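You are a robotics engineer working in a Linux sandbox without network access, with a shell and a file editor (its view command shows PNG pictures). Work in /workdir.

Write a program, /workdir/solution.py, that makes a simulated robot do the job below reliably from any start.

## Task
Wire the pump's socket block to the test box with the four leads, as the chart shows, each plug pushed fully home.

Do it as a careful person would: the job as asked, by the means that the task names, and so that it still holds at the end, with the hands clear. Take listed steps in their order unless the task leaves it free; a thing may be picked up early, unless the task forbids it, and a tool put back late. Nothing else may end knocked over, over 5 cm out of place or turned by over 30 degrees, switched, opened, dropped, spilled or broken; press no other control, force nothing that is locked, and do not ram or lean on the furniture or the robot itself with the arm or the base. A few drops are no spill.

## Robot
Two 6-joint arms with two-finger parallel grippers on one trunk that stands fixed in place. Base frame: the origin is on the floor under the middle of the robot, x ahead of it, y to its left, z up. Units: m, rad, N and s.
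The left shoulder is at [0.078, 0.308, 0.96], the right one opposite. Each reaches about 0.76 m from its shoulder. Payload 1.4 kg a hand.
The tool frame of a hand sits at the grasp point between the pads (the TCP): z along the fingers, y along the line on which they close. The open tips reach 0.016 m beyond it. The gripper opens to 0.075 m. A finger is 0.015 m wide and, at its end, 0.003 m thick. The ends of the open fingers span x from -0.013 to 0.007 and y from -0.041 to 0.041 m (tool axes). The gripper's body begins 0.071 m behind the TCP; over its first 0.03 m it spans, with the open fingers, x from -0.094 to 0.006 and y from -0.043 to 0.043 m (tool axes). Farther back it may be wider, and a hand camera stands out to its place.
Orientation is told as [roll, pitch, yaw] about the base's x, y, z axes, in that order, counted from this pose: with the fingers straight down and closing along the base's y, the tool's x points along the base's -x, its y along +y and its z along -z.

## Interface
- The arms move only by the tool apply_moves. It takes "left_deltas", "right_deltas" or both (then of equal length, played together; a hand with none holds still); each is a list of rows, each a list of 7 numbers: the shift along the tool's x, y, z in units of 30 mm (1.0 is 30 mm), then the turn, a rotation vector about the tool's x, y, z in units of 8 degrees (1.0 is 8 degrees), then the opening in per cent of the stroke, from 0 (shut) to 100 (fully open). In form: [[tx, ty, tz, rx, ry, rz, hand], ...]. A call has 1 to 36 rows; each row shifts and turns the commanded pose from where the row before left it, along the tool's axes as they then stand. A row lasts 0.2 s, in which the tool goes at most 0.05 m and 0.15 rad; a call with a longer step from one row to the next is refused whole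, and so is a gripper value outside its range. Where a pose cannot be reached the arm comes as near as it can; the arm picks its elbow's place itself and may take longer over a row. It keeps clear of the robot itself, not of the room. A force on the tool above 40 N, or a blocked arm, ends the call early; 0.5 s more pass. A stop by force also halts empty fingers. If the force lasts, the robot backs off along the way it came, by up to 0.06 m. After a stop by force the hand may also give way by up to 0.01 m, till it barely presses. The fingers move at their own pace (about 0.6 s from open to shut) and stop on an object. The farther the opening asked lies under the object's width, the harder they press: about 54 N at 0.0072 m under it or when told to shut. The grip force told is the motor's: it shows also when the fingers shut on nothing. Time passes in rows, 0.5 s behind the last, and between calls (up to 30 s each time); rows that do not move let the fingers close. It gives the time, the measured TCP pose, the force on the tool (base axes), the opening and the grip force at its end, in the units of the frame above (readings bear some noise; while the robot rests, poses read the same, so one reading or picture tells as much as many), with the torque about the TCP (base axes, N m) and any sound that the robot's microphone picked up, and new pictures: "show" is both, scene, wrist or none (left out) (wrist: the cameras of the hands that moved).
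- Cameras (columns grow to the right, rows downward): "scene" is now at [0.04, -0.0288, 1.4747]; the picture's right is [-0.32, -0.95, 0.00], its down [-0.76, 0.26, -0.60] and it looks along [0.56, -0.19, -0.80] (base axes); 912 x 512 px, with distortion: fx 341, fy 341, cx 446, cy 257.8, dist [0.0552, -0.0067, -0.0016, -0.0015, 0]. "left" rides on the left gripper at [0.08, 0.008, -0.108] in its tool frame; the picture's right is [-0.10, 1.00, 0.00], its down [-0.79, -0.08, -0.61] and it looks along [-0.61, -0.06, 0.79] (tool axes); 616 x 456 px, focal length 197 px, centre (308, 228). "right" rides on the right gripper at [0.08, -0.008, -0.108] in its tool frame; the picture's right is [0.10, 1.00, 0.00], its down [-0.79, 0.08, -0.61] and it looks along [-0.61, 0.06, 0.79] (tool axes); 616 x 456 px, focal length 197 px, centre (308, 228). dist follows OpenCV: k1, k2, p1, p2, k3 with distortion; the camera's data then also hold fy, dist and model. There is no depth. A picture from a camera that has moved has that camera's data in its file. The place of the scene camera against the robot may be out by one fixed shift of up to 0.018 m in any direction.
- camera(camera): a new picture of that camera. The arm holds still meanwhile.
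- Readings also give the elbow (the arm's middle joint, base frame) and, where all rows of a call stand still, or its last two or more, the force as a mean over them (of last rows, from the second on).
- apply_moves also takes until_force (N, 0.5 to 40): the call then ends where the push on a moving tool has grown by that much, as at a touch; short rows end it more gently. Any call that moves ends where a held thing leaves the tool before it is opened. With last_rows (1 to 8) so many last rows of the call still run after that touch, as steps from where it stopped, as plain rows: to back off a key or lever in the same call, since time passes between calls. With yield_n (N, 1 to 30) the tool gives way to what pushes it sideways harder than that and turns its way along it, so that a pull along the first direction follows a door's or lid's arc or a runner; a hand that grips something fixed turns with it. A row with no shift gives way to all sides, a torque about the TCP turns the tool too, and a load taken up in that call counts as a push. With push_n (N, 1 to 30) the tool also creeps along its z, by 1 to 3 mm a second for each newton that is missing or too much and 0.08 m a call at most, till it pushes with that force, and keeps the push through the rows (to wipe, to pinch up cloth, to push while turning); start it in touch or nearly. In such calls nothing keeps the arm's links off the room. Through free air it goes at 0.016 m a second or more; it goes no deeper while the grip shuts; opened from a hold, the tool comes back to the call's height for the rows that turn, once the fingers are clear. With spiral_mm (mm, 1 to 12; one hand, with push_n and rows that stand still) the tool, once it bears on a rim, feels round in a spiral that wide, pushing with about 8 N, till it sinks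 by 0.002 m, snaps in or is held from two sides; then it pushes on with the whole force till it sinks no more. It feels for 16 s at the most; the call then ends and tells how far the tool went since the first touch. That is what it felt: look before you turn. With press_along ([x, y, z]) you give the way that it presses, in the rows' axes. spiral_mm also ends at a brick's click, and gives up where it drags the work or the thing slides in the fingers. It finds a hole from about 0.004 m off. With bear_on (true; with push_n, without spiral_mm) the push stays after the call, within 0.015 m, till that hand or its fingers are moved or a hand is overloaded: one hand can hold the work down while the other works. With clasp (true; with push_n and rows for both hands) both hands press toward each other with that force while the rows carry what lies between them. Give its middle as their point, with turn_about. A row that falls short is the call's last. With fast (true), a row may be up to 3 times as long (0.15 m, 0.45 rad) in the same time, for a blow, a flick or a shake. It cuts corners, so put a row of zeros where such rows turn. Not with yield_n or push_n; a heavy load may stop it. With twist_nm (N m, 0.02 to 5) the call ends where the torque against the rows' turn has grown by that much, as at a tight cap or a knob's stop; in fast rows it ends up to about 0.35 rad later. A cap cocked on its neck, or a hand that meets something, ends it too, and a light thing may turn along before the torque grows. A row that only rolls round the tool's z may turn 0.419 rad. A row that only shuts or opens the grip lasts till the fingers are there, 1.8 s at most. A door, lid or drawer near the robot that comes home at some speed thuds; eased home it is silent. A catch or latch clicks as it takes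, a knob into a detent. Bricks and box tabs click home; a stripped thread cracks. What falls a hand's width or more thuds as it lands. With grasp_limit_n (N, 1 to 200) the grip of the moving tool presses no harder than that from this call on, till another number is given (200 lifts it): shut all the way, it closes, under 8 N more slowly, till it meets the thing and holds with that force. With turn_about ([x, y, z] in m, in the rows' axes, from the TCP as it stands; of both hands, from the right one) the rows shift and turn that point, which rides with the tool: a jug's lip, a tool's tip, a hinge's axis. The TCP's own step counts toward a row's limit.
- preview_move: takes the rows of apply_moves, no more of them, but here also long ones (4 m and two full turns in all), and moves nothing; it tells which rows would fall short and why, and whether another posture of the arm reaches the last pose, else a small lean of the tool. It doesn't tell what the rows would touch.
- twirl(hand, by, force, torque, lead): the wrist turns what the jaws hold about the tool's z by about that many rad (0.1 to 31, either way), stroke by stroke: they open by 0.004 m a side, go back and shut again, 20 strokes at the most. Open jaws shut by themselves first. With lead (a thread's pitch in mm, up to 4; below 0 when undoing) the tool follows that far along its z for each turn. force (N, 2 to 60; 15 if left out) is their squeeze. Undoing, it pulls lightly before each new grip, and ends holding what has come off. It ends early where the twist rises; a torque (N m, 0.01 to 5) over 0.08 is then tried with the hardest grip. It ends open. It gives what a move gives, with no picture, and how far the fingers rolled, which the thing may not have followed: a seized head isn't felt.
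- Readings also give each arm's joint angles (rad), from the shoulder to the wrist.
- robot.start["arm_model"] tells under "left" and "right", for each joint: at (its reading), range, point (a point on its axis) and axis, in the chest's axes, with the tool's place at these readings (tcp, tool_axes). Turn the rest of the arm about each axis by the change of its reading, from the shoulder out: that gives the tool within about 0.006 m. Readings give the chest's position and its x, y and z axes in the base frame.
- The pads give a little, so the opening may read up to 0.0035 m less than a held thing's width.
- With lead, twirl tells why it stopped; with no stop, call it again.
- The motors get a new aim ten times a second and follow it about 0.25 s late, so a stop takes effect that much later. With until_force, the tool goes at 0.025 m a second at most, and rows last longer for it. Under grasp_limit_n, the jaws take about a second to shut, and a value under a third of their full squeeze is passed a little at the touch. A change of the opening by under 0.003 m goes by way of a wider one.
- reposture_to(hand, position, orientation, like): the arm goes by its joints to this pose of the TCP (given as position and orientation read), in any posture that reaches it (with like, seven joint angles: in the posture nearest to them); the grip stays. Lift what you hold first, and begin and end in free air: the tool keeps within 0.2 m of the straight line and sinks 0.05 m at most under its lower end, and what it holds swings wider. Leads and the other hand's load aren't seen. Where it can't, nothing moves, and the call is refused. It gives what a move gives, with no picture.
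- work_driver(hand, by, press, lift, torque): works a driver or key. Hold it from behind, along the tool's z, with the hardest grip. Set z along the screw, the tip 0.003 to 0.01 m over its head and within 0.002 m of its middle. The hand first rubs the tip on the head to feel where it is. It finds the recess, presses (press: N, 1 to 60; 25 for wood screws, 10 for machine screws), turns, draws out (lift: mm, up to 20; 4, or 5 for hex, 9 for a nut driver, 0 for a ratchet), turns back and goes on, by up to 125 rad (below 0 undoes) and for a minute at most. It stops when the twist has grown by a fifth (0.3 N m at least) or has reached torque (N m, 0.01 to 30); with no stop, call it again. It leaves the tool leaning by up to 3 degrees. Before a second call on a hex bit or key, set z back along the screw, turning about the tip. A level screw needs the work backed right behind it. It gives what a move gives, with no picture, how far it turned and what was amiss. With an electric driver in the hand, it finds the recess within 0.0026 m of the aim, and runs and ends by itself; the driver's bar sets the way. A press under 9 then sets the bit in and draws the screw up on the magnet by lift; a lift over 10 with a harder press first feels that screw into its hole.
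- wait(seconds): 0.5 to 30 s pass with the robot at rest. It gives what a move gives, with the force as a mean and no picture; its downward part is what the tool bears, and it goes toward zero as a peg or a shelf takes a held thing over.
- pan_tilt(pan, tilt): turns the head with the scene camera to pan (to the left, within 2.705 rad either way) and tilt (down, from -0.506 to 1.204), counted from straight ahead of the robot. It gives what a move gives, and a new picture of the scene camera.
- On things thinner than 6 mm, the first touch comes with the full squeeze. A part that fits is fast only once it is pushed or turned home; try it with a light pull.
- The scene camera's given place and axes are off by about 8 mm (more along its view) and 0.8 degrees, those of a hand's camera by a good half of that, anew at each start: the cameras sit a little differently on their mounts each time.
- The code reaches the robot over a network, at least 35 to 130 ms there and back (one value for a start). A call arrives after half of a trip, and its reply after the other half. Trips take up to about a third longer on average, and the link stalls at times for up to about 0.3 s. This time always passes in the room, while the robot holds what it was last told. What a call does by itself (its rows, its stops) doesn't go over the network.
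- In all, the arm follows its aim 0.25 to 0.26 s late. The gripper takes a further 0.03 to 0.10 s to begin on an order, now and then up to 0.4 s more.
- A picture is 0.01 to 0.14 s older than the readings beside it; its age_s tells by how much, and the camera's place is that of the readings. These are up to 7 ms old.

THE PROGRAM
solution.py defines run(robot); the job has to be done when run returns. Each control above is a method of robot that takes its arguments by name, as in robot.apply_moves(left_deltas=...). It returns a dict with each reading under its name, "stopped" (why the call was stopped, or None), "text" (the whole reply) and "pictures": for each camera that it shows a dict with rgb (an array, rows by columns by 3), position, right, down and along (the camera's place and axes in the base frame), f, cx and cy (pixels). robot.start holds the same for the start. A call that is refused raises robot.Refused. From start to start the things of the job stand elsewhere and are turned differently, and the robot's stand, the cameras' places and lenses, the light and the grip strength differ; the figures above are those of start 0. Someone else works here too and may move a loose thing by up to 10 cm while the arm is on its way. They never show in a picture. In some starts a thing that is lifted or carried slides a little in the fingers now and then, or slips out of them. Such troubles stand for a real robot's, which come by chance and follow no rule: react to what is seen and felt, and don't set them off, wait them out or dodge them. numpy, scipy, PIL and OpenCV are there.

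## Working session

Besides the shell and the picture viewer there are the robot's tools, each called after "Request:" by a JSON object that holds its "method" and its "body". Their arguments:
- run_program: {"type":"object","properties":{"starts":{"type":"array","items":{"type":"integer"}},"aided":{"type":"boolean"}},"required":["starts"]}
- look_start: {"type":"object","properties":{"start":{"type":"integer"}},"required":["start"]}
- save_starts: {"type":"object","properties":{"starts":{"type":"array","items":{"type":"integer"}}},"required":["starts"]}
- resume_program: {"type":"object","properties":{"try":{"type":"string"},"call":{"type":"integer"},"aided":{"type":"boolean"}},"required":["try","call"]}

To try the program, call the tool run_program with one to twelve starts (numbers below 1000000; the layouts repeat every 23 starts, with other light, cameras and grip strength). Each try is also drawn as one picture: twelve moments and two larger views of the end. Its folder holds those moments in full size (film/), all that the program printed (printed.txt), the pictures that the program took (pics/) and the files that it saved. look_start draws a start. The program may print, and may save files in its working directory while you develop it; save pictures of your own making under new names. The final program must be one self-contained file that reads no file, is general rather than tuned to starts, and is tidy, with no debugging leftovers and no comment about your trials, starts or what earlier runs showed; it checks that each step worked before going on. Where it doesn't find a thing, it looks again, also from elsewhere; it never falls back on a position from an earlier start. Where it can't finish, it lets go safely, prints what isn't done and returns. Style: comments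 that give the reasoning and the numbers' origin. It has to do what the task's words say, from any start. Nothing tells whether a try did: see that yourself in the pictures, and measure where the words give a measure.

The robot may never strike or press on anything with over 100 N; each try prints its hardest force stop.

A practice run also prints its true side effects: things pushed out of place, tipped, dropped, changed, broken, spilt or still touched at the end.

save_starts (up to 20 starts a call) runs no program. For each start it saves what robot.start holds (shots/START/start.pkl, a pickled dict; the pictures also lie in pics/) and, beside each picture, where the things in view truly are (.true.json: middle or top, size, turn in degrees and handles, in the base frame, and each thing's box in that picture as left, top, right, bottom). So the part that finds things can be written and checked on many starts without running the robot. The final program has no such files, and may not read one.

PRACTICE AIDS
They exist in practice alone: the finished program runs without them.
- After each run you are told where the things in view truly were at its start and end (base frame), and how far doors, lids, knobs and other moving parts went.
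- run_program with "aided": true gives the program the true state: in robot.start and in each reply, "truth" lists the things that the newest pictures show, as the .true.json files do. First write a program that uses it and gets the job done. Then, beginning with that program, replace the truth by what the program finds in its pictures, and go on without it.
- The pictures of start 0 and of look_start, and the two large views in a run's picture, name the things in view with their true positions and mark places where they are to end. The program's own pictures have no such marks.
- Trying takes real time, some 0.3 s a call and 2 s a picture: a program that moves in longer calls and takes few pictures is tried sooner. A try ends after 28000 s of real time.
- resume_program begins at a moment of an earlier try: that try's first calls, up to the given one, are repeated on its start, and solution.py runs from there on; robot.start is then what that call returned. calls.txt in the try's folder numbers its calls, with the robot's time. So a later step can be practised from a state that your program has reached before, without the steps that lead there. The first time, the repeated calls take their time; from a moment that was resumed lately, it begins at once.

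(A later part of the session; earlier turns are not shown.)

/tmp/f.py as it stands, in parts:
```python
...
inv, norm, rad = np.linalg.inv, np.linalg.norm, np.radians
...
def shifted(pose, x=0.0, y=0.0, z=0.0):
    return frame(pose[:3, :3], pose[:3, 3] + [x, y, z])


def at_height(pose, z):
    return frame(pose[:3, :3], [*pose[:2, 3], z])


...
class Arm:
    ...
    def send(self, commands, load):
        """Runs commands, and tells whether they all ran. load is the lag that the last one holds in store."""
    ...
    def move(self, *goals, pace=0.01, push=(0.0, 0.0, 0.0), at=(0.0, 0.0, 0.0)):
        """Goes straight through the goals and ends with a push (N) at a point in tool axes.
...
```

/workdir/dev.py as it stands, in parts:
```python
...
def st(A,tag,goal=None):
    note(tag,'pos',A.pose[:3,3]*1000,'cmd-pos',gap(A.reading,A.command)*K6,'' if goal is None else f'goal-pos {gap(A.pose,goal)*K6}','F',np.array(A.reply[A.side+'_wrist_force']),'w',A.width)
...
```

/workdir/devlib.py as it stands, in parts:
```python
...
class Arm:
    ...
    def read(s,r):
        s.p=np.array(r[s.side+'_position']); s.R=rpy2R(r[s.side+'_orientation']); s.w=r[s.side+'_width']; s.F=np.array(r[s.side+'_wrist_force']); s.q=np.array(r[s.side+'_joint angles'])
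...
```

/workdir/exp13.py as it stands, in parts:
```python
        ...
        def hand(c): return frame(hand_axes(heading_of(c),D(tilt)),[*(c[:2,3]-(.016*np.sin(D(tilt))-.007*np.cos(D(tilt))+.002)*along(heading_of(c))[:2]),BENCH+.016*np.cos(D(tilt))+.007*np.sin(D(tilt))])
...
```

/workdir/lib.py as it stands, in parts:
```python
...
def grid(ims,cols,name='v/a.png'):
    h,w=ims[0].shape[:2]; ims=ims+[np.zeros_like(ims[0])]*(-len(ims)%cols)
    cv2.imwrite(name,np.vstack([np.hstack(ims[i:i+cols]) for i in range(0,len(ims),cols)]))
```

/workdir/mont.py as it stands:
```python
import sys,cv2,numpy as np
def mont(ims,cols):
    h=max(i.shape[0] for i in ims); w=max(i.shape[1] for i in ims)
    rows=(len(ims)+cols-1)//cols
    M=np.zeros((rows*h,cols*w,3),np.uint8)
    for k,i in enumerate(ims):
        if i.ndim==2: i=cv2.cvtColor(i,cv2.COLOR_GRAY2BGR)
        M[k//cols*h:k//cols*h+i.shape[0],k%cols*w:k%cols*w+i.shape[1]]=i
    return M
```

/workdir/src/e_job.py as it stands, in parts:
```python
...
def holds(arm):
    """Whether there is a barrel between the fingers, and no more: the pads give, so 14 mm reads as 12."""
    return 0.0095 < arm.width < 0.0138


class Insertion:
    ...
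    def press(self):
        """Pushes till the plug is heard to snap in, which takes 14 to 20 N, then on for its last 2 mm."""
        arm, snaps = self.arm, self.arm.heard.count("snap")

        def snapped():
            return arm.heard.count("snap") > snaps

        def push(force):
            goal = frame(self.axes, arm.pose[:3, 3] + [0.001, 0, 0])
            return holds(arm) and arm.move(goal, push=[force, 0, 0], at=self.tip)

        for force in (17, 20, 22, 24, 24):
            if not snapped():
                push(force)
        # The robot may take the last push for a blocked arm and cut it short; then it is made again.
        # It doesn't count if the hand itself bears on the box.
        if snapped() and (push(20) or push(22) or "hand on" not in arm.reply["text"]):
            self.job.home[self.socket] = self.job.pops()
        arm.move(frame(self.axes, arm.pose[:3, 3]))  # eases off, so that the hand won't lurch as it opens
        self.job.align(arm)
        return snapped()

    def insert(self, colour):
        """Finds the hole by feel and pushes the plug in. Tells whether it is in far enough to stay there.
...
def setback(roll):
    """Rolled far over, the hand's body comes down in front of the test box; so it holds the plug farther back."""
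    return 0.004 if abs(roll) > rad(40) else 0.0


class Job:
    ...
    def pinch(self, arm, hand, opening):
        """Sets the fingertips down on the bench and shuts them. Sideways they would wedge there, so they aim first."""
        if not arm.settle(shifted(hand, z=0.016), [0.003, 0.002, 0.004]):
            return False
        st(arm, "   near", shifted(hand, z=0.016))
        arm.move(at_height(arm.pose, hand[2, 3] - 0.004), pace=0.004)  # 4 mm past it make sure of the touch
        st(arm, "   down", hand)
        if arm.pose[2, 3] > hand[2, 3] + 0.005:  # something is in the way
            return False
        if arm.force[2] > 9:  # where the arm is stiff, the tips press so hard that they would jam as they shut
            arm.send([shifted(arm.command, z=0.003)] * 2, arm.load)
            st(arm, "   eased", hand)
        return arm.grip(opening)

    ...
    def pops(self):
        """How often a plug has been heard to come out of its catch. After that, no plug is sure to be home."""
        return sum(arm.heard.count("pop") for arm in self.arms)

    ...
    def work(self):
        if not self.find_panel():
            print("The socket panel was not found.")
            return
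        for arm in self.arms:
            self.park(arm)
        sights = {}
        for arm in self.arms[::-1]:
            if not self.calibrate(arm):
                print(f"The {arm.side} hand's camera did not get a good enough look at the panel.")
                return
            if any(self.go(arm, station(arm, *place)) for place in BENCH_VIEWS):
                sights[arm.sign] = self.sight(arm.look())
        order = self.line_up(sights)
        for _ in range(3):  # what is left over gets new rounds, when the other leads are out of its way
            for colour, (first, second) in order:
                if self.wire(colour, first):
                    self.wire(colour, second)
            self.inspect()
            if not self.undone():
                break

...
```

```bash
cd /workdir; python3 - <<'E'
p='src/e_job.py'; s=open(p).read()
def rep(old,new):
    global s
    assert s.count(old)==1,old; s=s.replace(old,new)
rep('''        arm, snaps = self.arm, self.arm.heard.count("snap")
''','''        arm, snaps, told = self.arm, self.arm.heard.count("snap"), []
''')
rep('''            return holds(arm) and arm.move(goal, push=[force, 0, 0], at=self.tip)
''','''            pushed = holds(arm) and arm.move(goal, push=[force, 0, 0], at=self.tip)
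            told.append(arm.reply["text"])
            return pushed
''')
rep('''        # The robot may take the last push for a blocked arm and cut it short; then it is made again.
        # It doesn't count if the hand itself bears on the box.
        if snapped() and (push(20) or push(22) or "hand on" not in arm.reply["text"]):
            self.job.home[self.socket] = self.job.pops()
''','''        if snapped():
            if not push(20):  # the robot may take it for a blocked arm, and cut it short
                push(22)
            if not any("hand on" in text for text in told):  # else the hand bore on the box, and the plug did not
                self.job.home[self.socket] = self.job.pops()
''')
rep('''    """Rolled far over, the hand's body comes down in front of the test box; so it holds the plug farther back."""
    return 0.004 if abs(roll) > rad(40) else 0.0
''','''    """Rolled over, the hand's body comes down in front of the test box; so it holds the plug farther back."""
    return 0.004 if abs(roll) > rad(25) else 0.0
''')
rep('''        arm.move(at_height(arm.pose, hand[2, 3] - 0.004), pace=0.004)  # 4 mm past it make sure of the touch
''','''        # Going 4 mm past the bench makes sure of the touch; near the trunk the arm is stiffer, and 2 mm do.
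        arm.move(at_height(arm.pose, hand[2, 3] - np.interp(hand[0, 3], [-0.1, 0.0], [0.002, 0.004])), pace=0.004)
''')
rep('''        if arm.force[2] > 9:  # where the arm is stiff, the tips press so hard that they would jam as they shut
            arm.send([shifted(arm.command, z=0.003)] * 2, arm.load)
            st(arm, "   eased", hand)
''','''        for _ in range(3):
            if arm.force[2] > 9:  # tips that press so hard would jam as they shut
                arm.send([shifted(arm.command, z=0.003)] * 2, arm.load)
                st(arm, "   eased", hand)
''')
open(p,'w').write(s)
E
./build.sh main.py; ./final.sh /tmp/f.py; awk 'length>120' /tmp/f.py; rm -rf src_027; cp -r src src_027; cat src/a_geom.py src/b_panel.py
```

```text
"""Wires the pump's socket block to the test box with the four leads.

1. The head's camera finds the socket panel by its rings and its print.
2. Each hand's camera looks at the panel from several postures. That gives the errors of the arm's
   readings, which run to several degrees, while a pin has to meet its hole within 2.5 mm.
3. Plug by plug, a hand's camera finds the lead by its colour. A plug that lies too far off or too near
   a box is first dragged out by its cable. The hand takes it, finds the hole by feel, and pushes till
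   the plug is heard to snap in.
4. Both hands' cameras look over the result, and whatever is amiss is done again.

Units are m, rad and N unless marked. Poses are 4 x 4 matrices in the panel's frame unless marked.
"""
from collections import namedtuple
from functools import lru_cache
from itertools import combinations, islice, product, zip_longest

import cv2
import numpy as np
from scipy.ndimage import label
from scipy.optimize import least_squares, minimize
from scipy.spatial.transform import Rotation
from scipy.special import expit

MM = 0.001
UP = np.array([0.0, 0.0, 1.0])
inv, norm, rad = np.linalg.inv, np.linalg.norm, np.radians


# ---------------------------------------------------------------- geometry
def turn(vector):
    """Rotation matrix of a rotation vector."""
    return cv2.Rodrigues(np.asarray(vector, float))[0]


def turn_vector(matrix):
    return Rotation.from_matrix(matrix).as_rotvec()


def unit(v):
    return v / norm(v)


def frame(rotation, position):
    pose = np.eye(4)
    pose[:3, :3], pose[:3, 3] = rotation, position
    return pose


def framed(axes, position):
    """A pose from three rounded axes."""
    return frame(Rotation.from_matrix(np.transpose(axes)).as_matrix(), position)


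def carry(pose, points):
    """Points given in a frame, seen from the frame in which its pose is given."""
    return np.asarray(points) @ pose[:3, :3].T + pose[:3, 3]


def shifted(pose, x=0.0, y=0.0, z=0.0):
    return frame(pose[:3, :3], pose[:3, 3] + [x, y, z])


def at_height(pose, z):
    return frame(pose[:3, :3], [*pose[:2, 3], z])


def nudged(pose, step):
    """The pose shifted by step[:3] and turned about its own origin by step[3:]."""
    return frame(turn(step[3:]) @ pose[:3, :3], pose[:3, 3] + step[:3])


def gap(pose, goal):
    """The step that nudges pose onto goal."""
    return np.r_[goal[:3, 3] - pose[:3, 3], turn_vector(goal[:3, :3] @ pose[:3, :3].T)]


def along(heading):
    """The level unit vector with a heading, which counts from x toward y."""
    return np.stack(np.broadcast_arrays(np.cos(heading), np.sin(heading), 0.0), -1)


def heading_of(pose):
    """Where a plug or a hand points on the bench, from the way its y axis lies."""
    return np.arctan2(-pose[0, 1], pose[1, 1])


def between(pose, goals, pace):
    """Poses along straight lines through the goals, at most pace apart."""
    path = []
    for goal in goals:
        step = gap(pose, goal)
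        count = int(np.ceil(max(norm(step[:3]) / pace, norm(step[3:]) / min(0.12, 4 * pace), 1)))
        path += [nudged(pose, step * i / count) for i in range(1, count + 1)]
        pose = goal
    return path


def softened(misses):
    """Misses, in units of their noise, such that outliers pull less in a least-squares fit."""
    return (misses / (1 + (misses / 2) ** 2) ** 0.25).ravel()


def cover(corners, pixels, blur):
    """How far the convex outline round the corners covers each pixel, from 0 to 1."""
    outline = corners[cv2.convexHull(corners.astype(np.float32), returnPoints=False)[:, 0]]
    outward = (np.roll(outline, -1, 0) - outline)[:, ::-1] * [1, -1]
    outward /= norm(outward, axis=1, keepdims=True) + 1e-9
    return expit(-(outward @ pixels.T - (outward * outline).sum(1, keepdims=True)).max(0) / blur)


class View:
    """A picture with its lens and the place from which it was taken."""

    def __init__(self, picture):
        self.rgb = picture["rgb"]
        self.pose = framed([picture["right"], picture["down"], picture["along"]], picture["position"])
        self.focal = np.array([picture["f"], picture.get("fy", picture["f"])])
        self.centre = np.array([picture["cx"], picture["cy"]]) - 0.5
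        self.dist = np.array(picture.get("dist", np.zeros(5)), float)

    def pixels(self, points, pose=None):
        """Where points appear; what is behind or far beside the lens goes off the picture."""
        pose = self.pose if pose is None else pose
        local = (np.asarray(points) - pose[:3, 3]) @ pose[:3, :3]
        depth = np.maximum(local[..., 2], 1e-4)
        x, y = local[..., 0] / depth, local[..., 1] / depth
        if self.dist.any():
            k1, k2, p1, p2, k3 = self.dist
            r2 = np.minimum(x * x + y * y, 4.0)
            radial = 1 + r2 * (k1 + r2 * (k2 + r2 * k3))
            x, y = (x * radial + 2 * p1 * x * y + p2 * (r2 + 2 * x * x),
                    y * radial + 2 * p2 * x * y + p1 * (r2 + 2 * y * y))
        return np.clip(np.stack([x, y], -1) * self.focal + self.centre, -3000, 3000)

    def sample(self, image, points):
        """The image's values at a grid of points in the room; zero off the picture."""
        at = self.pixels(points).astype(np.float32)
        return cv2.remap(image, at[..., 0], at[..., 1], cv2.INTER_LINEAR)


# ---------------------------------------------------------------- the socket panel
# The pump's block and the test box stand side by side with their faces in one plane.
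# Panel frame: origin in the EARTH socket, x into the sockets, y to the left, z up.
# Figures are measured on straightened close-ups, in mm to the right of EARTH and above it.
BENCH_Z, SOCKET_Z = 0.740, 0.785  # m above the floor
SOCKETS = {"EARTH": 0, "U": 45, "V": 90, "Z": 135,
           "L": 215, "N": 255, "PE": 295, "8 uF": 335, "12 uF": 375, "16 uF": 415}
RING_RADIUS, HOLE_RADIUS = 9.4, 2.4
# The print on the faces, a landmark a line: its middle's height, its size, its letters and their edges.
PRINT = [(20.7, 7.8, "EARTH", (-17.7, -11.4, -10.8, -3.2, -2.8, 4.2, 4.2, 10.4, 10.9, 17.6)),
         (20.7, 14.8, "U", (38.2, 51.2)), (20.7, 14.8, "V", (83.0, 96.8)), (20.7, 14.8, "Z", (129.0, 141.0)),
         (20.7, 14.8, "L", (209.5, 221.0)), (20.7, 14.8, "N", (248.0, 261.0)),
         (20.7, 14.8, "PE", (281.8, 293.6, 296.2, 308.3)),
         (20.6, 11.8, "8uF", (317.3, 326.0, 332.3, 340.6, 342.8, 351.6)),
         (20.5, 9.6, "12uF", (357.5, 364.2, 364.8, 371.5, 376.3, 383.0, 384.6, 392.0)),
         (20.5, 9.6, "16uF", (397.5, 404.2, 404.8, 411.5, 416.3, 423.0, 424.6, 432.0)),
         (-28.1, 14.8, "PU", (38.2, 50.0, 52.3, 65.0)), (-28.1, 14.8, "MP", (67.5, 82.4, 85.3, 97.0)),
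         (-28.3, 14.4, "TE", (263.2, 275.2, 277.0, 288.7)), (-28.3, 14.4, "ST", (290.3, 302.5, 303.4, 315.3)),
         (-28.3, 14.4, "BOX", (322.8, 335.0, 336.6, 351.0, 352.2, 365.8)),
         (57.0, 14.4, "ISO", (316.8, 320.0, 322.0, 334.5, 336.0, 350.2)),
         (57.0, 14.4, "TED", (378.0, 390.0, 391.0, 402.7, 405.0, 417.5))]
# Pen strokes of each letter, as digit pairs on a grid from 0 to 8, left to right and bottom to top.
STROKES = {"U": "08 02 20 60 82 88", "V": "08 40 88", "Z": "08 88 00 80", "L": "08 00 80",
           "N": "00 08 80 88", "P": "00 08 68 87 85 53 03", "E": "88 08 04 74 04 00 80",
           "M": "00 08 40 88 80", "T": "08 88 48 40", "S": "87 58 28 06 15 73 82 60 30 01",
           "B": "00 08 58 76 54 04 54 82 60 00", "O": "30 02 06 38 58 86 82 50 30",
           "X": "00 88 44 08 80", "I": "40 48", "D": "00 08 48 86 82 40 00", "A": "00 48 80 72 12",
           "R": "00 08 68 86 54 04 44 80", "H": "00 08 04 84 88 80", "F": "88 08 04 74 04 00",
           "u": "06 01 30 82 86 80", "1": "06 48 40 00 80", "2": "06 28 68 86 00 80",
           "6": "77 48 16 02 30 60 82 65 04", "8": "44 06 28 68 86 44 02 20 60 82 44"}
SHEET_LEFT, SHEET_TOP, SHEET_SIZE = -70, 100, (550, 180)  # the faces, with a margin to search in


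def panel_point(right, up=0.0, out=0.0):
    """Panel coordinates (m) of a place given in mm to the right, up and out of the faces."""
    return np.stack(np.broadcast_arrays(-out * MM, -right * MM, up * MM), -1).astype(float)


def draw_faces(scale):
    """The bright print of the faces, with scale pixels a mm, and the boxes round its landmarks."""
    fine = 8
    sheet = np.zeros((SHEET_SIZE[1] * fine, SHEET_SIZE[0] * fine), np.uint8)

    def at(right, up):
        return round((right - SHEET_LEFT) * fine - 0.5), round((SHEET_TOP - up) * fine - 0.5)

    marks = []
    for right in SOCKETS.values():
        cv2.circle(sheet, at(right, 0), round(RING_RADIUS * fine), 255, -1)
        cv2.circle(sheet, at(right, 0), round(HOLE_RADIUS * fine), 0, -1)
        marks.append((right - 12, right + 12, -12, 11.5))
    for middle, size, letters, edges in PRINT:
        pen = 0.185 * size
        for letter, left, right in zip(letters, edges[::2], edges[1::2]):
            line = [at(left + pen / 2 + int(a) / 8 * (right - left - pen), middle + (int(b) / 8 - 0.5) * (size - pen))
                    for a, b in STROKES[letter].split()]
            cv2.polylines(sheet, [np.array(line)], False, 255, round(pen * fine))
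        marks.append((edges[0] - 1.5, edges[-1] + 1.5, middle - 9.5, middle + 9.5))
    size = (round(SHEET_SIZE[0] * scale), round(SHEET_SIZE[1] * scale))
    return cv2.resize(sheet, size, interpolation=cv2.INTER_AREA).astype(np.float32), marks


def peak(scores):
    """The best score of a match and its (column, row), refined by a parabola."""
    row, column = np.unravel_index(np.argmax(scores), scores.shape)
    if not (0 < row < scores.shape[0] - 1 and 0 < column < scores.shape[1] - 1):
        return 0.0, np.array([column, row], float)
    spot = [index + 0.5 * (a - c) / min(a - 2 * b + c, -1e-9) for index, (a, b, c) in
            ((column, scores[row, column - 1:column + 2]), (row, scores[row - 1:row + 2, column]))]
    return scores[row, column], np.array(spot)


class Faces:
    """Finds a camera's place against the panel from the rings and the print."""
    SCALE = 2  # pixels a mm

    def __init__(self):
        sheet, self.marks = draw_faces(self.SCALE)
        self.sheet = cv2.GaussianBlur(sheet, (0, 0), 0.8 * self.SCALE)
        rows, columns = np.indices(sheet.shape)
        self.grid = panel_point(SHEET_LEFT + (columns + 0.5) / self.SCALE, SHEET_TOP - (rows + 0.5) / self.SCALE)
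        self.filled = {}  # the sockets that hold a plug, with its colour

    def straighten(self, view, pose):
        """The faces as seen from straight ahead, if the picture was taken from that pose."""
        at = view.pixels(self.grid, pose).astype(np.float32)
        # White and yellow print is bright in red; the faces and the green bench are dark in it.
        return cv2.remap(view.rgb[..., 0].astype(np.float32), at[..., 0], at[..., 1], cv2.INTER_CUBIC)

    def matches(self, flat, reach, least):
        """For each landmark that shows, its correlations over all shifts up to reach (mm)."""
        n = round(reach * self.SCALE)
        for (left, right, bottom, top), socket in zip_longest(self.marks, SOCKETS):
            c0, c1 = (round((v - SHEET_LEFT) * self.SCALE) for v in (left, right))
            r0, r1 = (round((SHEET_TOP - v) * self.SCALE) for v in (top, bottom))
            window = flat[r0 - n:r1 + n, c0 - n:c1 + n]
            scores = cv2.matchTemplate(window, self.sheet[r0:r1, c0:c1], cv2.TM_CCOEFF_NORMED)
            if socket not in self.filled and window.std() > 5 and scores.max() > least:
                yield self.grid[r0:r1, c0:c1].mean((0, 1)), scores

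    def locate(self, view, guess, shift, tilt):
        """The camera's pose in the panel frame, the landmarks that agree with it, and their pixels.

        shift (m) and tilt (rad) tell how far the guessed pose may be out.
        """
        nothing = guess, np.zeros((0, 3)), np.zeros((0, 2))
        reach = min(30, round(3 * shift / MM))
        maps = [s for _, s in self.matches(self.straighten(view, guess), reach, 0.6)]
        if len(maps) < 3:
            return nothing
        # The shift that most landmarks vote for; the slack lets them differ by perspective.
        votes = sum(cv2.GaussianBlur(cv2.dilate(np.maximum(s - 0.5, 0), np.ones((11, 11))), (0, 0), 3) for s in maps)
        column, row = peak(votes)[1] / self.SCALE - reach
        step = np.r_[-panel_point(column, -row), 0, 0, 0]
        for reach in (8, 4, 2.5):  # each round straightens better, so it searches less far and asks for more
            pose = nudged(guess, step)
            model, seen = [], []
            for middle, scores in self.matches(self.straighten(view, pose), reach, 0.7):
                score, spot = peak(scores)
                column, row = spot / self.SCALE - reach
                if score > (0.9 if abs(middle[2]) < 0.005 else 0.8) - 0.02 * (reach - 2.5):
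                    model.append(middle)
                    seen.append(view.pixels(middle + panel_point(column, -row), pose))
            if len(model) < 3:
                return nothing
            model, seen = np.array(model), np.array(seen)

            def misfit(x, noise=0.2 * reach / 2.5):  # at best a landmark is good to 0.2 pixels
                misses = view.pixels(model, nudged(guess, x)) - seen
                return np.r_[softened(misses / noise), x[:3] / shift, x[3:] / tilt]

            step = least_squares(misfit, step, x_scale=0.01).x
        pose = nudged(guess, step)
        agree = norm(view.pixels(model, pose) - seen, axis=1) < 0.7
        return pose, model[agree], seen[agree]

    def search(self, view):
        """The panel's pose in the base frame as a distant view shows it, and how well it matches.

        The picture is laid on upright planes at the distances and headings that are within reach.
        The sockets' height tells how far away the best match really is.
        """
        strip = np.s_[130:280:4, 80:1020:4]  # the rings with the print above and below, at 2 mm a pixel
        sheet, model = cv2.GaussianBlur(self.sheet, (0, 0), 1.5 * self.SCALE)[strip], self.grid[strip]
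        red = view.rgb[..., 0].astype(np.float32)

        def placed(x):
            return frame(turn([0, 0, x[2]]), [x[0], x[1], SOCKET_Z])

        rows, columns = np.indices((110, 620))
        wall = panel_point(2.0 * columns - 620, 110 - 2.0 * rows)
        found = []
        for ahead in np.arange(0.40, 0.66, 0.05):
            for heading in rad(np.arange(-24, 25, 3)):
                plane = placed([ahead, 0, heading])
                scores = cv2.matchTemplate(view.sample(red, carry(plane, wall)), sheet, cv2.TM_CCOEFF_NORMED)
                row, column = np.unravel_index(np.argmax(scores), scores.shape)
                middle = panel_point(200.0)
                ray = carry(plane, wall[row, column] - model[0, 0] + middle) - view.pose[:3, 3]
                spot = view.pose[:3, 3] + ray * (SOCKET_Z - view.pose[2, 3]) / ray[2] - plane[:3, :3] @ middle
                found.append((scores[row, column], spot[0], spot[1], heading))

        def mismatch(x):
            return -cv2.matchTemplate(view.sample(red, carry(placed(x), model)), sheet, cv2.TM_CCOEFF_NORMED)[0, 0]

        first = np.array(max(found)[1:])
        simplex = first + np.r_[[np.zeros(3)], np.diag([0.004, 0.004, 0.02])]
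        best = minimize(mismatch, first, method="Nelder-Mead", options={"initial_simplex": simplex, "xatol": 2e-4})
        return placed(best.x), -best.fun
```

Request:
{"method": "run_program", "body": {"starts": [139,141,143,144,147,148,149,152,153,155,156,158]}}

```text
start 139: the program ran to its end; ended at 771 s after 568 calls; force stops 0; side effects: none; picture: runs/027_start139/film.png
truly, at the start (base frame, m): green test lead middle [0.507, 0.177, 0.743]; green plug middle [0.627, 0.2, 0.747], turned -74.0 degrees; green plug middle [0.641, 0.148, 0.747], turned -74.0 degrees; red test lead middle [0.419, -0.616, 0.743]; red plug middle [0.536, -0.552, 0.747], turned -73.0 degrees; red plug middle [0.552, -0.603, 0.747], turned -73.0 degrees; blue test lead middle [0.634, 0.314, 0.743]; blue plug middle [0.767, 0.3, 0.747], turned -107.0 degrees; blue plug middle [0.751, 0.249, 0.747], turned -107.0 degrees; yellow test lead middle [0.584, -0.408, 0.743]; yellow plug middle [0.721, -0.413, 0.747], turned -128.0 degrees
truly, at the end (base frame, m): green test lead middle [0.4, -0.064, 0.768]; green plug middle [0.483, -0.21, 0.785], turned -91.0 degrees; green plug middle [0.483, 0.085, 0.785], turned -90.0 degrees; red test lead middle [0.374, -0.059, 0.771]; red plug middle [0.483, -0.13, 0.785], turned -90.0 degrees; red plug middle [0.483, 0.04, 0.785], turned -89.0 degrees; blue test lead middle [0.382, -0.06, 0.77]; blue plug middle [0.483, -0.005, 0.785], turned -90.0 degrees; blue plug middle [0.483, -0.17, 0.785], turned 89.0 degrees; yellow test lead middle [0.405, -0.162, 0.766]; yellow plug middle [0.483, -0.29, 0.785], turned -90.0 degrees; yellow plug middle [0.483, -0.05, 0.785], turned -89.0 degrees
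All four leads are wired as the chart shows, and their plugs are home.

start 141: the program ran to its end; ended at 772 s after 571 calls; force stops 0; side effects: none; picture: runs/027_start141/film.png
truly, at the start (base frame, m): green test lead middle [0.576, 0.26, 0.743]; green plug middle [0.709, 0.246, 0.747], turned -108.0 degrees; green plug middle [0.692, 0.195, 0.747], turned -108.0 degrees; red test lead middle [0.632, -0.457, 0.743]; red plug middle [0.761, -0.423, 0.747], turned -87.0 degrees; red plug middle [0.763, -0.477, 0.747], turned -87.0 degrees; blue test lead middle [0.421, 0.446, 0.743]; blue plug middle [0.545, 0.397, 0.747], turned -123.0 degrees; blue plug middle [0.515, 0.351, 0.747], turned -123.0 degrees; yellow test lead middle [0.522, -0.372, 0.743]; yellow plug middle [0.659, -0.358, 0.747], turned -107.0 degrees
truly, at the end (base frame, m): green test lead middle [0.396, -0.014, 0.769]; green plug middle [0.483, -0.16, 0.785], turned -91.0 degrees; green plug middle [0.483, 0.135, 0.785], turned -90.0 degrees; red test lead middle [0.38, 0.01, 0.781]; red plug middle [0.483, 0.09, 0.785], turned 91.0 degrees; red plug middle [0.483, -0.08, 0.785], turned -90.0 degrees; blue test lead middle [0.379, -0.02, 0.774]; blue plug middle [0.483, 0.045, 0.785], turned -90.0 degrees; blue plug middle [0.483, -0.12, 0.785], turned 89.0 degrees; yellow test lead middle [0.382, -0.142, 0.771]; yellow plug middle [0.483, -0.24, 0.785], turned -91.0 degrees; yellow plug middle [0.483, 0.0, 0.785], turned -90.0 degrees
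All four leads are wired as the chart shows, and their plugs are home.

start 143: the program ran to its end; ended at 658 s after 481 calls; force stops 0; side effects: none; picture: runs/027_start143/film.png
truly, at the start (base frame, m): green test lead middle [0.605, 0.225, 0.743]; green plug middle [0.734, 0.24, 0.747], turned -88.0 degrees; red test lead middle [0.415, -0.53, 0.743]; red plug middle [0.548, -0.516, 0.747], turned -96.0 degrees; red plug middle [0.542, -0.57, 0.747], turned -96.0 degrees; blue test lead middle [0.61, 0.397, 0.743]; blue plug middle [0.737, 0.355, 0.747], turned -119.0 degrees; blue plug middle [0.71, 0.308, 0.747], turned -119.0 degrees; yellow test lead middle [0.513, -0.373, 0.743]; yellow plug middle [0.647, -0.349, 0.747], turned -97.0 degrees; yellow plug middle [0.64, -0.402, 0.747], turned -97.0 degrees
truly, at the end (base frame, m): green test lead middle [0.397, -0.012, 0.772]; green plug middle [0.483, -0.16, 0.785], turned -91.0 degrees; green plug middle [0.483, 0.135, 0.785], turned -90.0 degrees; red test lead middle [0.386, 0.017, 0.781]; red plug middle [0.483, 0.09, 0.785], turned -90.0 degrees; red plug middle [0.483, -0.08, 0.785], turned -90.0 degrees; blue test lead middle [0.372, -0.015, 0.776]; blue plug middle [0.483, -0.12, 0.785], turned -90.0 degrees; blue plug middle [0.483, 0.045, 0.785], turned -90.0 degrees; yellow test lead middle [0.41, -0.149, 0.772]; yellow plug middle [0.483, -0.24, 0.785], turned -90.0 degrees; yellow plug middle [0.483, 0.0, 0.785], turned -90.0 degrees
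All four leads are wired as the chart shows, and their plugs are home.

start 144: the program ran to its end; ended at 772 s after 556 calls; force stops 0; side effects: none; picture: runs/027_start144/film.png
truly, at the start (base frame, m): green test lead middle [0.547, 0.225, 0.743]; green plug middle [0.664, 0.256, 0.747], turned -69.0 degrees; green plug middle [0.684, 0.206, 0.747], turned -69.0 degrees; red test lead middle [0.621, -0.455, 0.743]; red plug middle [0.714, -0.361, 0.747], turned -55.0 degrees; red plug middle [0.745, -0.404, 0.747], turned -55.0 degrees; blue test lead middle [0.512, 0.444, 0.743]; blue plug middle [0.637, 0.398, 0.747], turned -122.0 degrees; blue plug middle [0.609, 0.352, 0.747], turned -122.0 degrees; yellow test lead middle [0.484, -0.373, 0.743]; yellow plug middle [0.621, -0.364, 0.747], turned -111.0 degrees; yellow plug middle [0.602, -0.414, 0.747], turned -111.0 degrees
truly, at the end (base frame, m): green test lead middle [0.385, -0.012, 0.765]; green plug middle [0.483, -0.16, 0.785], turned 88.0 degrees; green plug middle [0.483, 0.135, 0.785], turned -90.0 degrees; red test lead middle [0.378, -0.007, 0.773]; red plug middle [0.483, 0.089, 0.785], turned 92.0 degrees; red plug middle [0.483, -0.08, 0.785], turned -90.0 degrees; blue test lead middle [0.381, -0.014, 0.763]; blue plug middle [0.483, -0.12, 0.785], turned -91.0 degrees; blue plug middle [0.483, 0.045, 0.785], turned -90.0 degrees; yellow test lead middle [0.397, -0.124, 0.769]; yellow plug middle [0.483, -0.24, 0.785], turned -90.0 degrees; yellow plug middle [0.483, 0.0, 0.785], turned -90.0 degrees
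All four leads are wired as the chart shows, and their plugs are home.

start 147: the program ran to its end; ended at 732 s after 503 calls; force stops 0; side effects: none; picture: runs/027_start147/film.png
truly, at the start (base frame, m): green test lead middle [0.394, 0.168, 0.743]; green plug middle [0.503, 0.245, 0.747], turned -66.0 degrees; green plug middle [0.525, 0.195, 0.747], turned -66.0 degrees; red test lead middle [0.493, -0.486, 0.743]; red plug middle [0.621, -0.449, 0.747], turned -85.0 degrees; red plug middle [0.626, -0.502, 0.747], turned -85.0 degrees; blue test lead middle [0.538, 0.366, 0.743]; blue plug middle [0.67, 0.388, 0.747], turned -92.0 degrees; blue plug middle [0.668, 0.334, 0.747], turned -92.0 degrees; yellow test lead middle [0.543, -0.38, 0.743]; yellow plug middle [0.672, -0.345, 0.747], turned -86.0 degrees; yellow plug middle [0.676, -0.399, 0.747], turned -86.0 degrees
truly, at the end (base frame, m): green test lead middle [0.422, -0.013, 0.763]; green plug middle [0.483, 0.135, 0.785], turned -90.0 degrees; green plug middle [0.483, -0.16, 0.785], turned -91.0 degrees; red test lead middle [0.39, -0.027, 0.78]; red plug middle [0.483, 0.09, 0.785], turned 90.0 degrees; red plug middle [0.483, -0.08, 0.785], turned -90.0 degrees; blue test lead middle [0.378, -0.016, 0.772]; blue plug middle [0.483, 0.045, 0.785], turned -90.0 degrees; blue plug middle [0.483, -0.12, 0.785], turned 89.0 degrees; yellow test lead middle [0.374, -0.131, 0.777]; yellow plug middle [0.483, -0.24, 0.785], turned -90.0 degrees; yellow plug middle [0.483, 0.0, 0.785], turned -90.0 degrees
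All four leads are wired as the chart shows, and their plugs are home.

start 148: the program ran to its end; ended at 696 s after 522 calls; force stops 0; side effects: none; picture: runs/027_start148/film.png
truly, at the start (base frame, m): green test lead middle [0.433, 0.206, 0.744]; green plug middle [0.558, 0.253, 0.747], turned -82.0 degrees; green plug middle [0.566, 0.199, 0.747], turned -81.0 degrees; red test lead middle [0.653, -0.454, 0.743]; red plug middle [0.742, -0.355, 0.747], turned -54.0 degrees; red plug middle [0.774, -0.398, 0.747], turned -54.0 degrees; blue test lead middle [0.488, 0.298, 0.743]; blue plug middle [0.58, 0.395, 0.747], turned -55.0 degrees; blue plug middle [0.611, 0.351, 0.747], turned -55.0 degrees; yellow test lead middle [0.374, -0.466, 0.743]; yellow plug middle [0.498, -0.415, 0.747], turned -79.0 degrees; yellow plug middle [0.508, -0.468, 0.747], turned -79.0 degrees
truly, at the end (base frame, m): green test lead middle [0.419, -0.018, 0.761]; green plug middle [0.483, 0.135, 0.785], turned -90.0 degrees; green plug middle [0.483, -0.16, 0.785], turned -90.0 degrees; red test lead middle [0.379, -0.013, 0.777]; red plug middle [0.483, 0.09, 0.785], turned 90.0 degrees; red plug middle [0.483, -0.08, 0.785], turned -90.0 degrees; blue test lead middle [0.379, -0.017, 0.775]; blue plug middle [0.483, 0.045, 0.785], turned -90.0 degrees; blue plug middle [0.483, -0.12, 0.785], turned 89.0 degrees; yellow test lead middle [0.393, -0.117, 0.775]; yellow plug middle [0.483, 0.0, 0.785], turned 90.0 degrees; yellow plug middle [0.483, -0.24, 0.785], turned -90.0 degrees
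All four leads are wired as the chart shows, and their plugs are home.

start 149: the simulator could not run this start; take another

start 152: the program ran to its end; ended at 763 s after 563 calls; force stops 0; side effects: none; picture: runs/027_start152/film.png
truly, at the start (base frame, m): green test lead middle [0.463, 0.228, 0.743]; green plug middle [0.589, 0.202, 0.747], turned -107.0 degrees; red test lead middle [0.558, -0.46, 0.743]; red plug middle [0.689, -0.488, 0.747], turned -114.0 degrees; red plug middle [0.666, -0.537, 0.747], turned -112.0 degrees; blue test lead middle [0.608, 0.315, 0.743]; blue plug middle [0.71, 0.4, 0.747], turned -62.0 degrees; blue plug middle [0.736, 0.353, 0.747], turned -62.0 degrees; yellow test lead middle [0.524, -0.405, 0.744]; yellow plug middle [0.634, -0.33, 0.747], turned -67.0 degrees; yellow plug middle [0.655, -0.378, 0.747], turned -68.0 degrees
truly, at the end (base frame, m): green test lead middle [0.402, -0.006, 0.772]; green plug middle [0.483, -0.16, 0.785], turned -91.0 degrees; green plug middle [0.483, 0.135, 0.785], turned -90.0 degrees; red test lead middle [0.388, -0.003, 0.783]; red plug middle [0.483, 0.09, 0.785], turned 91.0 degrees; red plug middle [0.483, -0.08, 0.785], turned -90.0 degrees; blue test lead middle [0.409, 0.018, 0.773]; blue plug middle [0.483, -0.12, 0.785], turned -91.0 degrees; blue plug middle [0.483, 0.045, 0.785], turned -90.0 degrees; yellow test lead middle [0.38, -0.123, 0.776]; yellow plug middle [0.483, -0.24, 0.785], turned -90.0 degrees; yellow plug middle [0.483, 0.0, 0.785], turned -90.0 degrees
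All four leads are wired as the chart shows, and their plugs are home.

start 153: the program ran to its end; ended at 708 s after 502 calls; force stops 0; side effects: none; picture: runs/027_start153/film.png
truly, at the start (base frame, m): green test lead middle [0.438, 0.283, 0.743]; green plug middle [0.565, 0.324, 0.747], turned -84.0 degrees; green plug middle [0.57, 0.27, 0.747], turned -84.0 degrees; red test lead middle [0.394, -0.431, 0.743]; red plug middle [0.523, -0.466, 0.747], turned -117.0 degrees; red plug middle [0.498, -0.514, 0.747], turned -117.0 degrees; blue test lead middle [0.423, 0.387, 0.743]; blue plug middle [0.55, 0.431, 0.747], turned -82.0 degrees; blue plug middle [0.557, 0.377, 0.747], turned -82.0 degrees; yellow test lead middle [0.566, -0.314, 0.743]
truly, at the end (base frame, m): green test lead middle [0.398, 0.035, 0.77]; green plug middle [0.483, -0.11, 0.785], turned -90.0 degrees; green plug middle [0.483, 0.185, 0.785], turned -90.0 degrees; red test lead middle [0.382, 0.021, 0.796]; red plug middle [0.483, 0.14, 0.785], turned 90.0 degrees; red plug middle [0.483, -0.03, 0.785], turned -90.0 degrees; blue test lead middle [0.376, 0.024, 0.777]; blue plug middle [0.483, 0.095, 0.785], turned -90.0 degrees; blue plug middle [0.483, -0.07, 0.785], turned 90.0 degrees; yellow test lead middle [0.379, -0.063, 0.774]; yellow plug middle [0.483, -0.19, 0.785], turned -90.0 degrees; yellow plug middle [0.483, 0.05, 0.785], turned -90.0 degrees
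All four leads are wired as the chart shows, and their plugs are home.

start 155: the program ran to its end; ended at 695 s after 512 calls; force stops 0; side effects: none; picture: runs/027_start155/film.png
truly, at the start (base frame, m): green test lead middle [0.469, 0.221, 0.747]; green plug middle [0.573, 0.208, 0.747], turned -100.0 degrees; red test lead middle [0.606, -0.474, 0.743]; red plug middle [0.735, -0.433, 0.747], turned -87.0 degrees; red plug middle [0.738, -0.486, 0.747], turned -87.0 degrees; blue test lead middle [0.444, 0.309, 0.744]; blue plug middle [0.568, 0.361, 0.747], turned -78.0 degrees; blue plug middle [0.578, 0.309, 0.747], turned -79.0 degrees; yellow test lead middle [0.458, -0.357, 0.743]; yellow plug middle [0.591, -0.363, 0.747], turned -104.0 degrees; yellow plug middle [0.578, -0.415, 0.747], turned -104.0 degrees
truly, at the end (base frame, m): green test lead middle [0.4, -0.009, 0.782]; green plug middle [0.483, -0.16, 0.785], turned -92.0 degrees; green plug middle [0.483, 0.135, 0.785], turned -90.0 degrees; red test lead middle [0.383, -0.007, 0.781]; red plug middle [0.483, 0.09, 0.785], turned 90.0 degrees; red plug middle [0.483, -0.08, 0.785], turned -90.0 degrees; blue test lead middle [0.382, -0.018, 0.761]; blue plug middle [0.483, -0.12, 0.785], turned -91.0 degrees; blue plug middle [0.483, 0.045, 0.785], turned -90.0 degrees; yellow test lead middle [0.419, -0.155, 0.772]; yellow plug middle [0.483, -0.24, 0.785], turned -90.0 degrees; yellow plug middle [0.483, 0.0, 0.785], turned -90.0 degrees
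All four leads are wired as the chart shows, and their plugs are home.

start 156: the program ran to its end; ended at 754 s after 552 calls; force stops 0; side effects: none; picture: runs/027_start156/film.png
truly, at the start (base frame, m): green test lead middle [0.467, 0.301, 0.743]; green plug middle [0.599, 0.281, 0.747], turned -110.0 degrees; green plug middle [0.581, 0.231, 0.747], turned -110.0 degrees; red test lead middle [0.617, -0.415, 0.743]; red plug middle [0.742, -0.36, 0.747], turned -106.0 degrees; red plug middle [0.727, -0.412, 0.747], turned -106.0 degrees; blue test lead middle [0.61, 0.274, 0.747]; blue plug middle [0.742, 0.273, 0.747], turned -100.0 degrees; blue plug middle [0.733, 0.221, 0.747], turned -100.0 degrees; yellow test lead middle [0.521, -0.349, 0.743]
truly, at the end (base frame, m): green test lead middle [0.406, -0.002, 0.78]; green plug middle [0.483, 0.135, 0.785], turned -90.0 degrees; green plug middle [0.483, -0.16, 0.785], turned -91.0 degrees; red test lead middle [0.396, -0.045, 0.773]; red plug middle [0.483, 0.09, 0.785], turned 91.0 degrees; red plug middle [0.483, -0.08, 0.785], turned -90.0 degrees; blue test lead middle [0.383, -0.012, 0.763]; blue plug middle [0.483, -0.12, 0.785], turned -90.0 degrees; blue plug middle [0.483, 0.045, 0.785], turned -90.0 degrees; yellow test lead middle [0.385, -0.132, 0.773]; yellow plug middle [0.483, -0.24, 0.785], turned -90.0 degrees; yellow plug middle [0.483, 0.0, 0.785], turned -90.0 degrees
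All four leads are wired as the chart shows, and their plugs are home.

start 158: the program ran to its end; ended at 10 s after 3 calls; force stops 0; side effects: none; picture: runs/027_start158/film.png
truly, at the start (base frame, m): green test lead middle [0.452, 0.222, 0.743]; green plug middle [0.566, 0.225, 0.747], turned -73.0 degrees; green plug middle [0.582, 0.174, 0.747], turned -72.0 degrees; red test lead middle [0.454, -0.443, 0.743]; red plug middle [0.588, -0.435, 0.747], turned -98.0 degrees; red plug middle [0.58, -0.488, 0.747], turned -98.0 degrees; blue test lead middle [0.55, 0.394, 0.743]; blue plug middle [0.682, 0.412, 0.747], turned -94.0 degrees; blue plug middle [0.679, 0.359, 0.747], turned -94.0 degrees; yellow test lead middle [0.507, -0.349, 0.743]; yellow plug middle [0.643, -0.339, 0.747], turned -105.0 degrees; yellow plug middle [0.629, -0.391, 0.747], turned -105.0 degrees
truly, at the end (base frame, m): green test lead middle [0.452, 0.222, 0.743]; green plug middle [0.566, 0.225, 0.747], turned -73.0 degrees; green plug middle [0.582, 0.174, 0.747], turned -72.0 degrees; red test lead middle [0.454, -0.443, 0.743]; red plug middle [0.588, -0.435, 0.747], turned -98.0 degrees; red plug middle [0.58, -0.488, 0.747], turned -98.0 degrees; blue test lead middle [0.55, 0.394, 0.743]; blue plug middle [0.682, 0.412, 0.747], turned -94.0 degrees; blue plug middle [0.679, 0.359, 0.747], turned -94.0 degrees; yellow test lead middle [0.507, -0.349, 0.743]; yellow plug middle [0.643, -0.339, 0.747], turned -105.0 degrees; yellow plug middle [0.629, -0.391, 0.747], turned -105.0 degrees
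The socket panel was not found.
Not done: the green lead is not known to be home in EARTH.
Not done: the green lead is not known to be home in PE.
Not done: the yellow lead is not known to be home in Z.
Not done: the yellow lead is not known to be home in 12 uF.
Not done: the blue lead is not known to be home in V.
Not done: the blue lead is not known to be home in N.
Not done: the red lead is not known to be home in U.
Not done: the red lead is not known to be home in L.
```

```bash
cd /workdir; cat runs/027_start158/notes.txt; ls runs/027_start158/pics; grep -h match runs/02[2-7]*/notes.txt | awk '{print $3}' | sort | tr '\n' ' '; python3 - <<'E'
import sys; sys.path.insert(0,'/workdir')
from lib import *
grid([cv2.imread(f) for f in sorted(glob.glob('runs/027_start158/pics/*scene.png'))],2)
E
```

```text
0 match 0.47
1 match 0.47
2 match 0.49
3 match 0.50
3 END 3  |  |  | 
000_left.json
000_left.png
000_right.json
000_right.png
000_scene.json
000_scene.png
001_scene.json
001_scene.png
002_scene.json
002_scene.png
003_scene.json
003_scene.png
0.47 0.47 0.49 0.50 0.61 0.63 0.65 0.66 0.66 0.66 0.68 0.68 0.69 0.70 0.72 0.72 0.72 0.73 0.74 0.75 0.75 0.75 0.77 0.78 0.78 0.78 0.78 0.79 0.79 0.79 0.79 0.79 0.80 0.80 0.80 0.80 0.80 0.80 0.80 0.81 0.82 0.82 0.83 0.83 0.84 0.84 0.85 0.85 0.85 0.86 0.87 0.87 0.87 0.87 0.87 0.87 0.88 0.88 0.88 0.88 0.89 0.89 0.89 0.89 0.89 0.89 0.90 0.90 0.90 0.91 0.92 0.92 0.92 
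```

View /workdir/v/a.png

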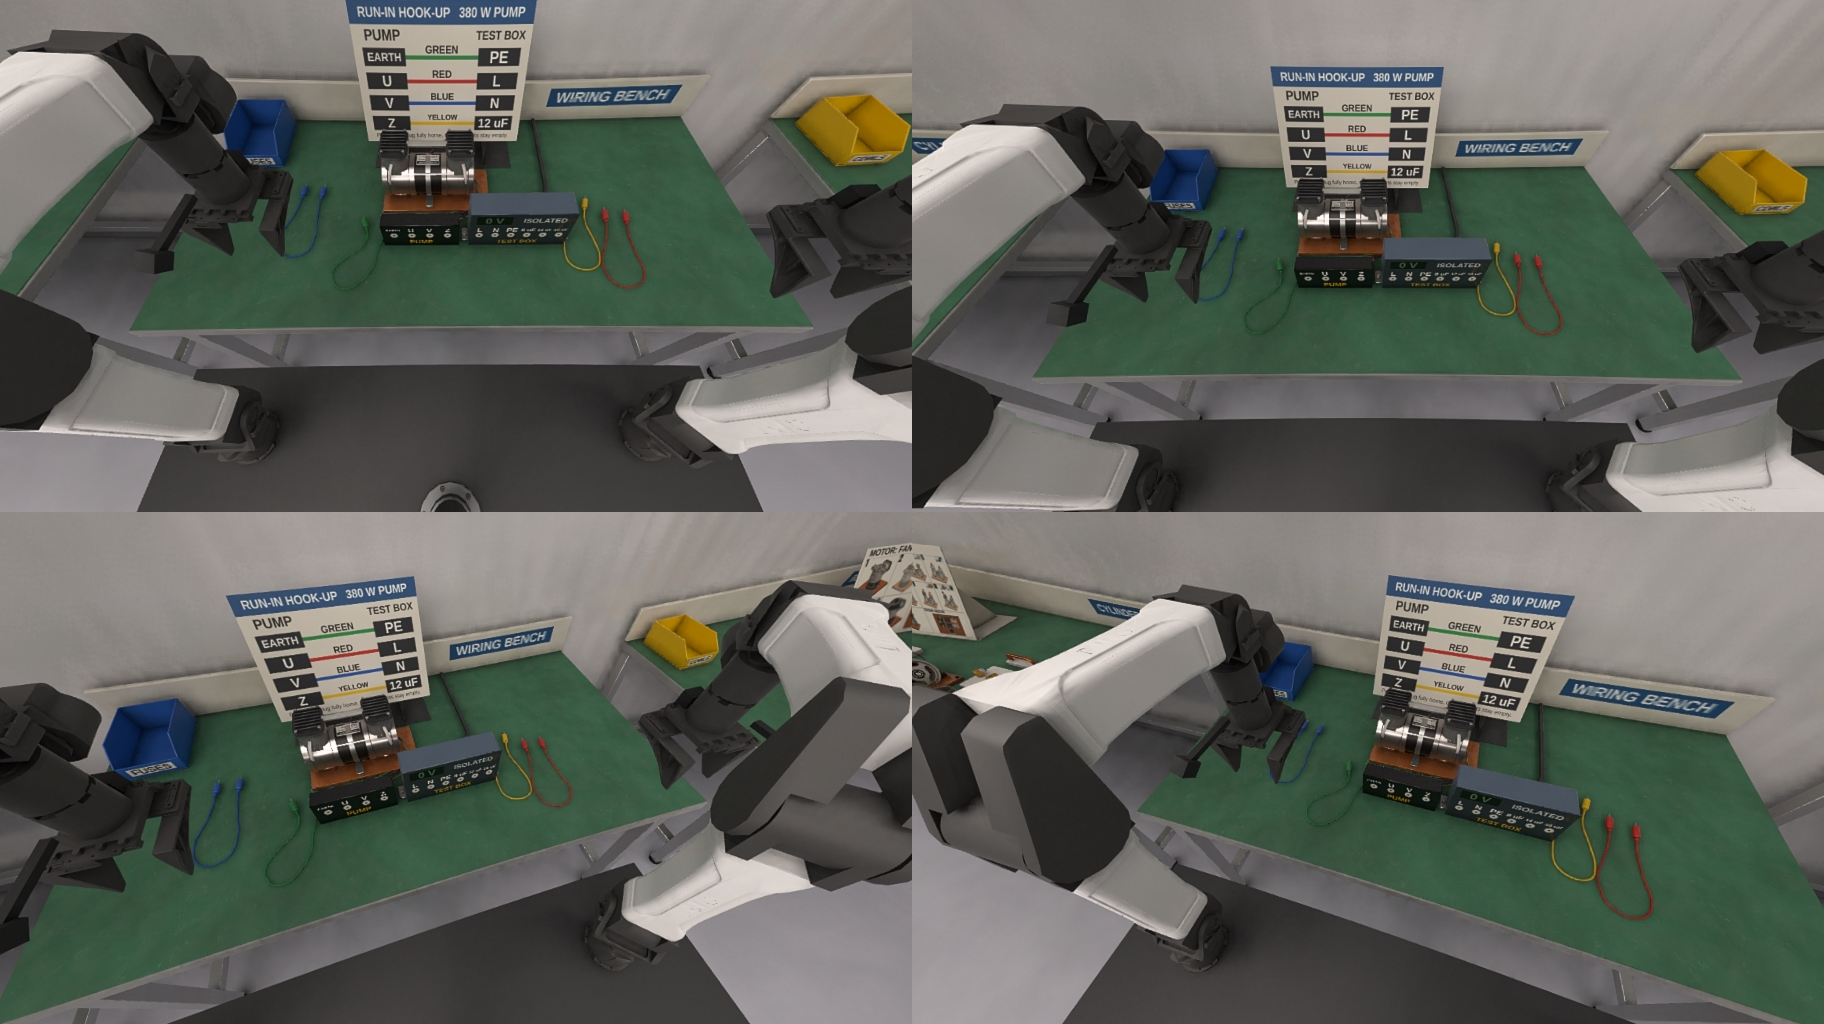

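Request:
{"method": "save_starts", "body": {"starts": [1000,1001,1002,1003,1004,1005,1006,1007,1008,1009,1010,1011,1012,1013,1014,1015,1016,1017,1018,1019]}}

```text
shots/1000: start.pkl, pics/000_scene.true.json, pics/000_right.true.json, pics/000_left.true.json
shots/1001: start.pkl, pics/000_scene.true.json, pics/000_right.true.json, pics/000_left.true.json
shots/1002: start.pkl, pics/000_scene.true.json, pics/000_right.true.json, pics/000_left.true.json
shots/1003: start.pkl, pics/000_scene.true.json, pics/000_right.true.json, pics/000_left.true.json
shots/1004: start.pkl, pics/000_scene.true.json, pics/000_right.true.json, pics/000_left.true.json
shots/1005: start.pkl, pics/000_scene.true.json, pics/000_right.true.json, pics/000_left.true.json
shots/1006: start.pkl, pics/000_scene.true.json, pics/000_right.true.json, pics/000_left.true.json
shots/1007: start.pkl, pics/000_scene.true.json, pics/000_right.true.json, pics/000_left.true.json
shots/1008: start.pkl, pics/000_scene.true.json, pics/000_right.true.json, pics/000_left.true.json
shots/1009: start.pkl, pics/000_scene.true.json, pics/000_right.true.json, pics/000_left.true.json
shots/1010: start.pkl, pics/000_scene.true.json, pics/000_right.true.json, pics/000_left.true.json
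shots/1011: start.pkl, pics/000_scene.true.json, pics/000_right.true.json, pics/000_left.true.json
shots/1012: start.pkl, pics/000_scene.true.json, pics/000_right.true.json, pics/000_left.true.json
shots/1013: start.pkl, pics/000_scene.true.json, pics/000_right.true.json, pics/000_left.true.json
shots/1014: start.pkl, pics/000_scene.true.json, pics/000_right.true.json, pics/000_left.true.json
shots/1015: start.pkl, pics/000_scene.true.json, pics/000_right.true.json, pics/000_left.true.json
shots/1016: start.pkl, pics/000_scene.true.json, pics/000_right.true.json, pics/000_left.true.json
shots/1017: start.pkl, pics/000_scene.true.json, pics/000_right.true.json, pics/000_left.true.json
shots/1018: start.pkl, pics/000_scene.true.json, pics/000_right.true.json, pics/000_left.true.json
shots/1019: start.pkl, pics/000_scene.true.json, pics/000_right.true.json, pics/000_left.true.json
```

Request:
{"method": "save_starts", "body": {"starts": [1020,1021,1022,1023,1024,1025,1026,1027,1028,1029,1030,1031,1032,1033,1034,1035,1036,1037,1038,1039]}}

```text
shots/1020: start.pkl, pics/000_scene.true.json, pics/000_right.true.json, pics/000_left.true.json
shots/1021: start.pkl, pics/000_scene.true.json, pics/000_right.true.json, pics/000_left.true.json
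shots/1022: start.pkl, pics/000_scene.true.json, pics/000_right.true.json, pics/000_left.true.json
shots/1023: start.pkl, pics/000_scene.true.json, pics/000_right.true.json, pics/000_left.true.json
shots/1024: start.pkl, pics/000_scene.true.json, pics/000_right.true.json, pics/000_left.true.json
shots/1025: start.pkl, pics/000_scene.true.json, pics/000_right.true.json, pics/000_left.true.json
shots/1026: start.pkl, pics/000_scene.true.json, pics/000_right.true.json, pics/000_left.true.json
shots/1027: start.pkl, pics/000_scene.true.json, pics/000_right.true.json, pics/000_left.true.json
shots/1028: start.pkl, pics/000_scene.true.json, pics/000_right.true.json, pics/000_left.true.json
shots/1029: start.pkl, pics/000_scene.true.json, pics/000_right.true.json, pics/000_left.true.json
shots/1030: start.pkl, pics/000_scene.true.json, pics/000_right.true.json, pics/000_left.true.json
shots/1031: start.pkl, pics/000_scene.true.json, pics/000_right.true.json, pics/000_left.true.json
shots/1032: start.pkl, pics/000_scene.true.json, pics/000_right.true.json, pics/000_left.true.json
shots/1033: start.pkl, pics/000_scene.true.json, pics/000_right.true.json, pics/000_left.true.json
shots/1034: start.pkl, pics/000_scene.true.json, pics/000_right.true.json, pics/000_left.true.json
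shots/1035: start.pkl, pics/000_scene.true.json, pics/000_right.true.json, pics/000_left.true.json
shots/1036: start.pkl, pics/000_scene.true.json, pics/000_right.true.json, pics/000_left.true.json
shots/1037: start.pkl, pics/000_scene.true.json, pics/000_right.true.json, pics/000_left.true.json
shots/1038: start.pkl, pics/000_scene.true.json, pics/000_right.true.json, pics/000_left.true.json
shots/1039: start.pkl, pics/000_scene.true.json, pics/000_right.true.json, pics/000_left.true.json
```

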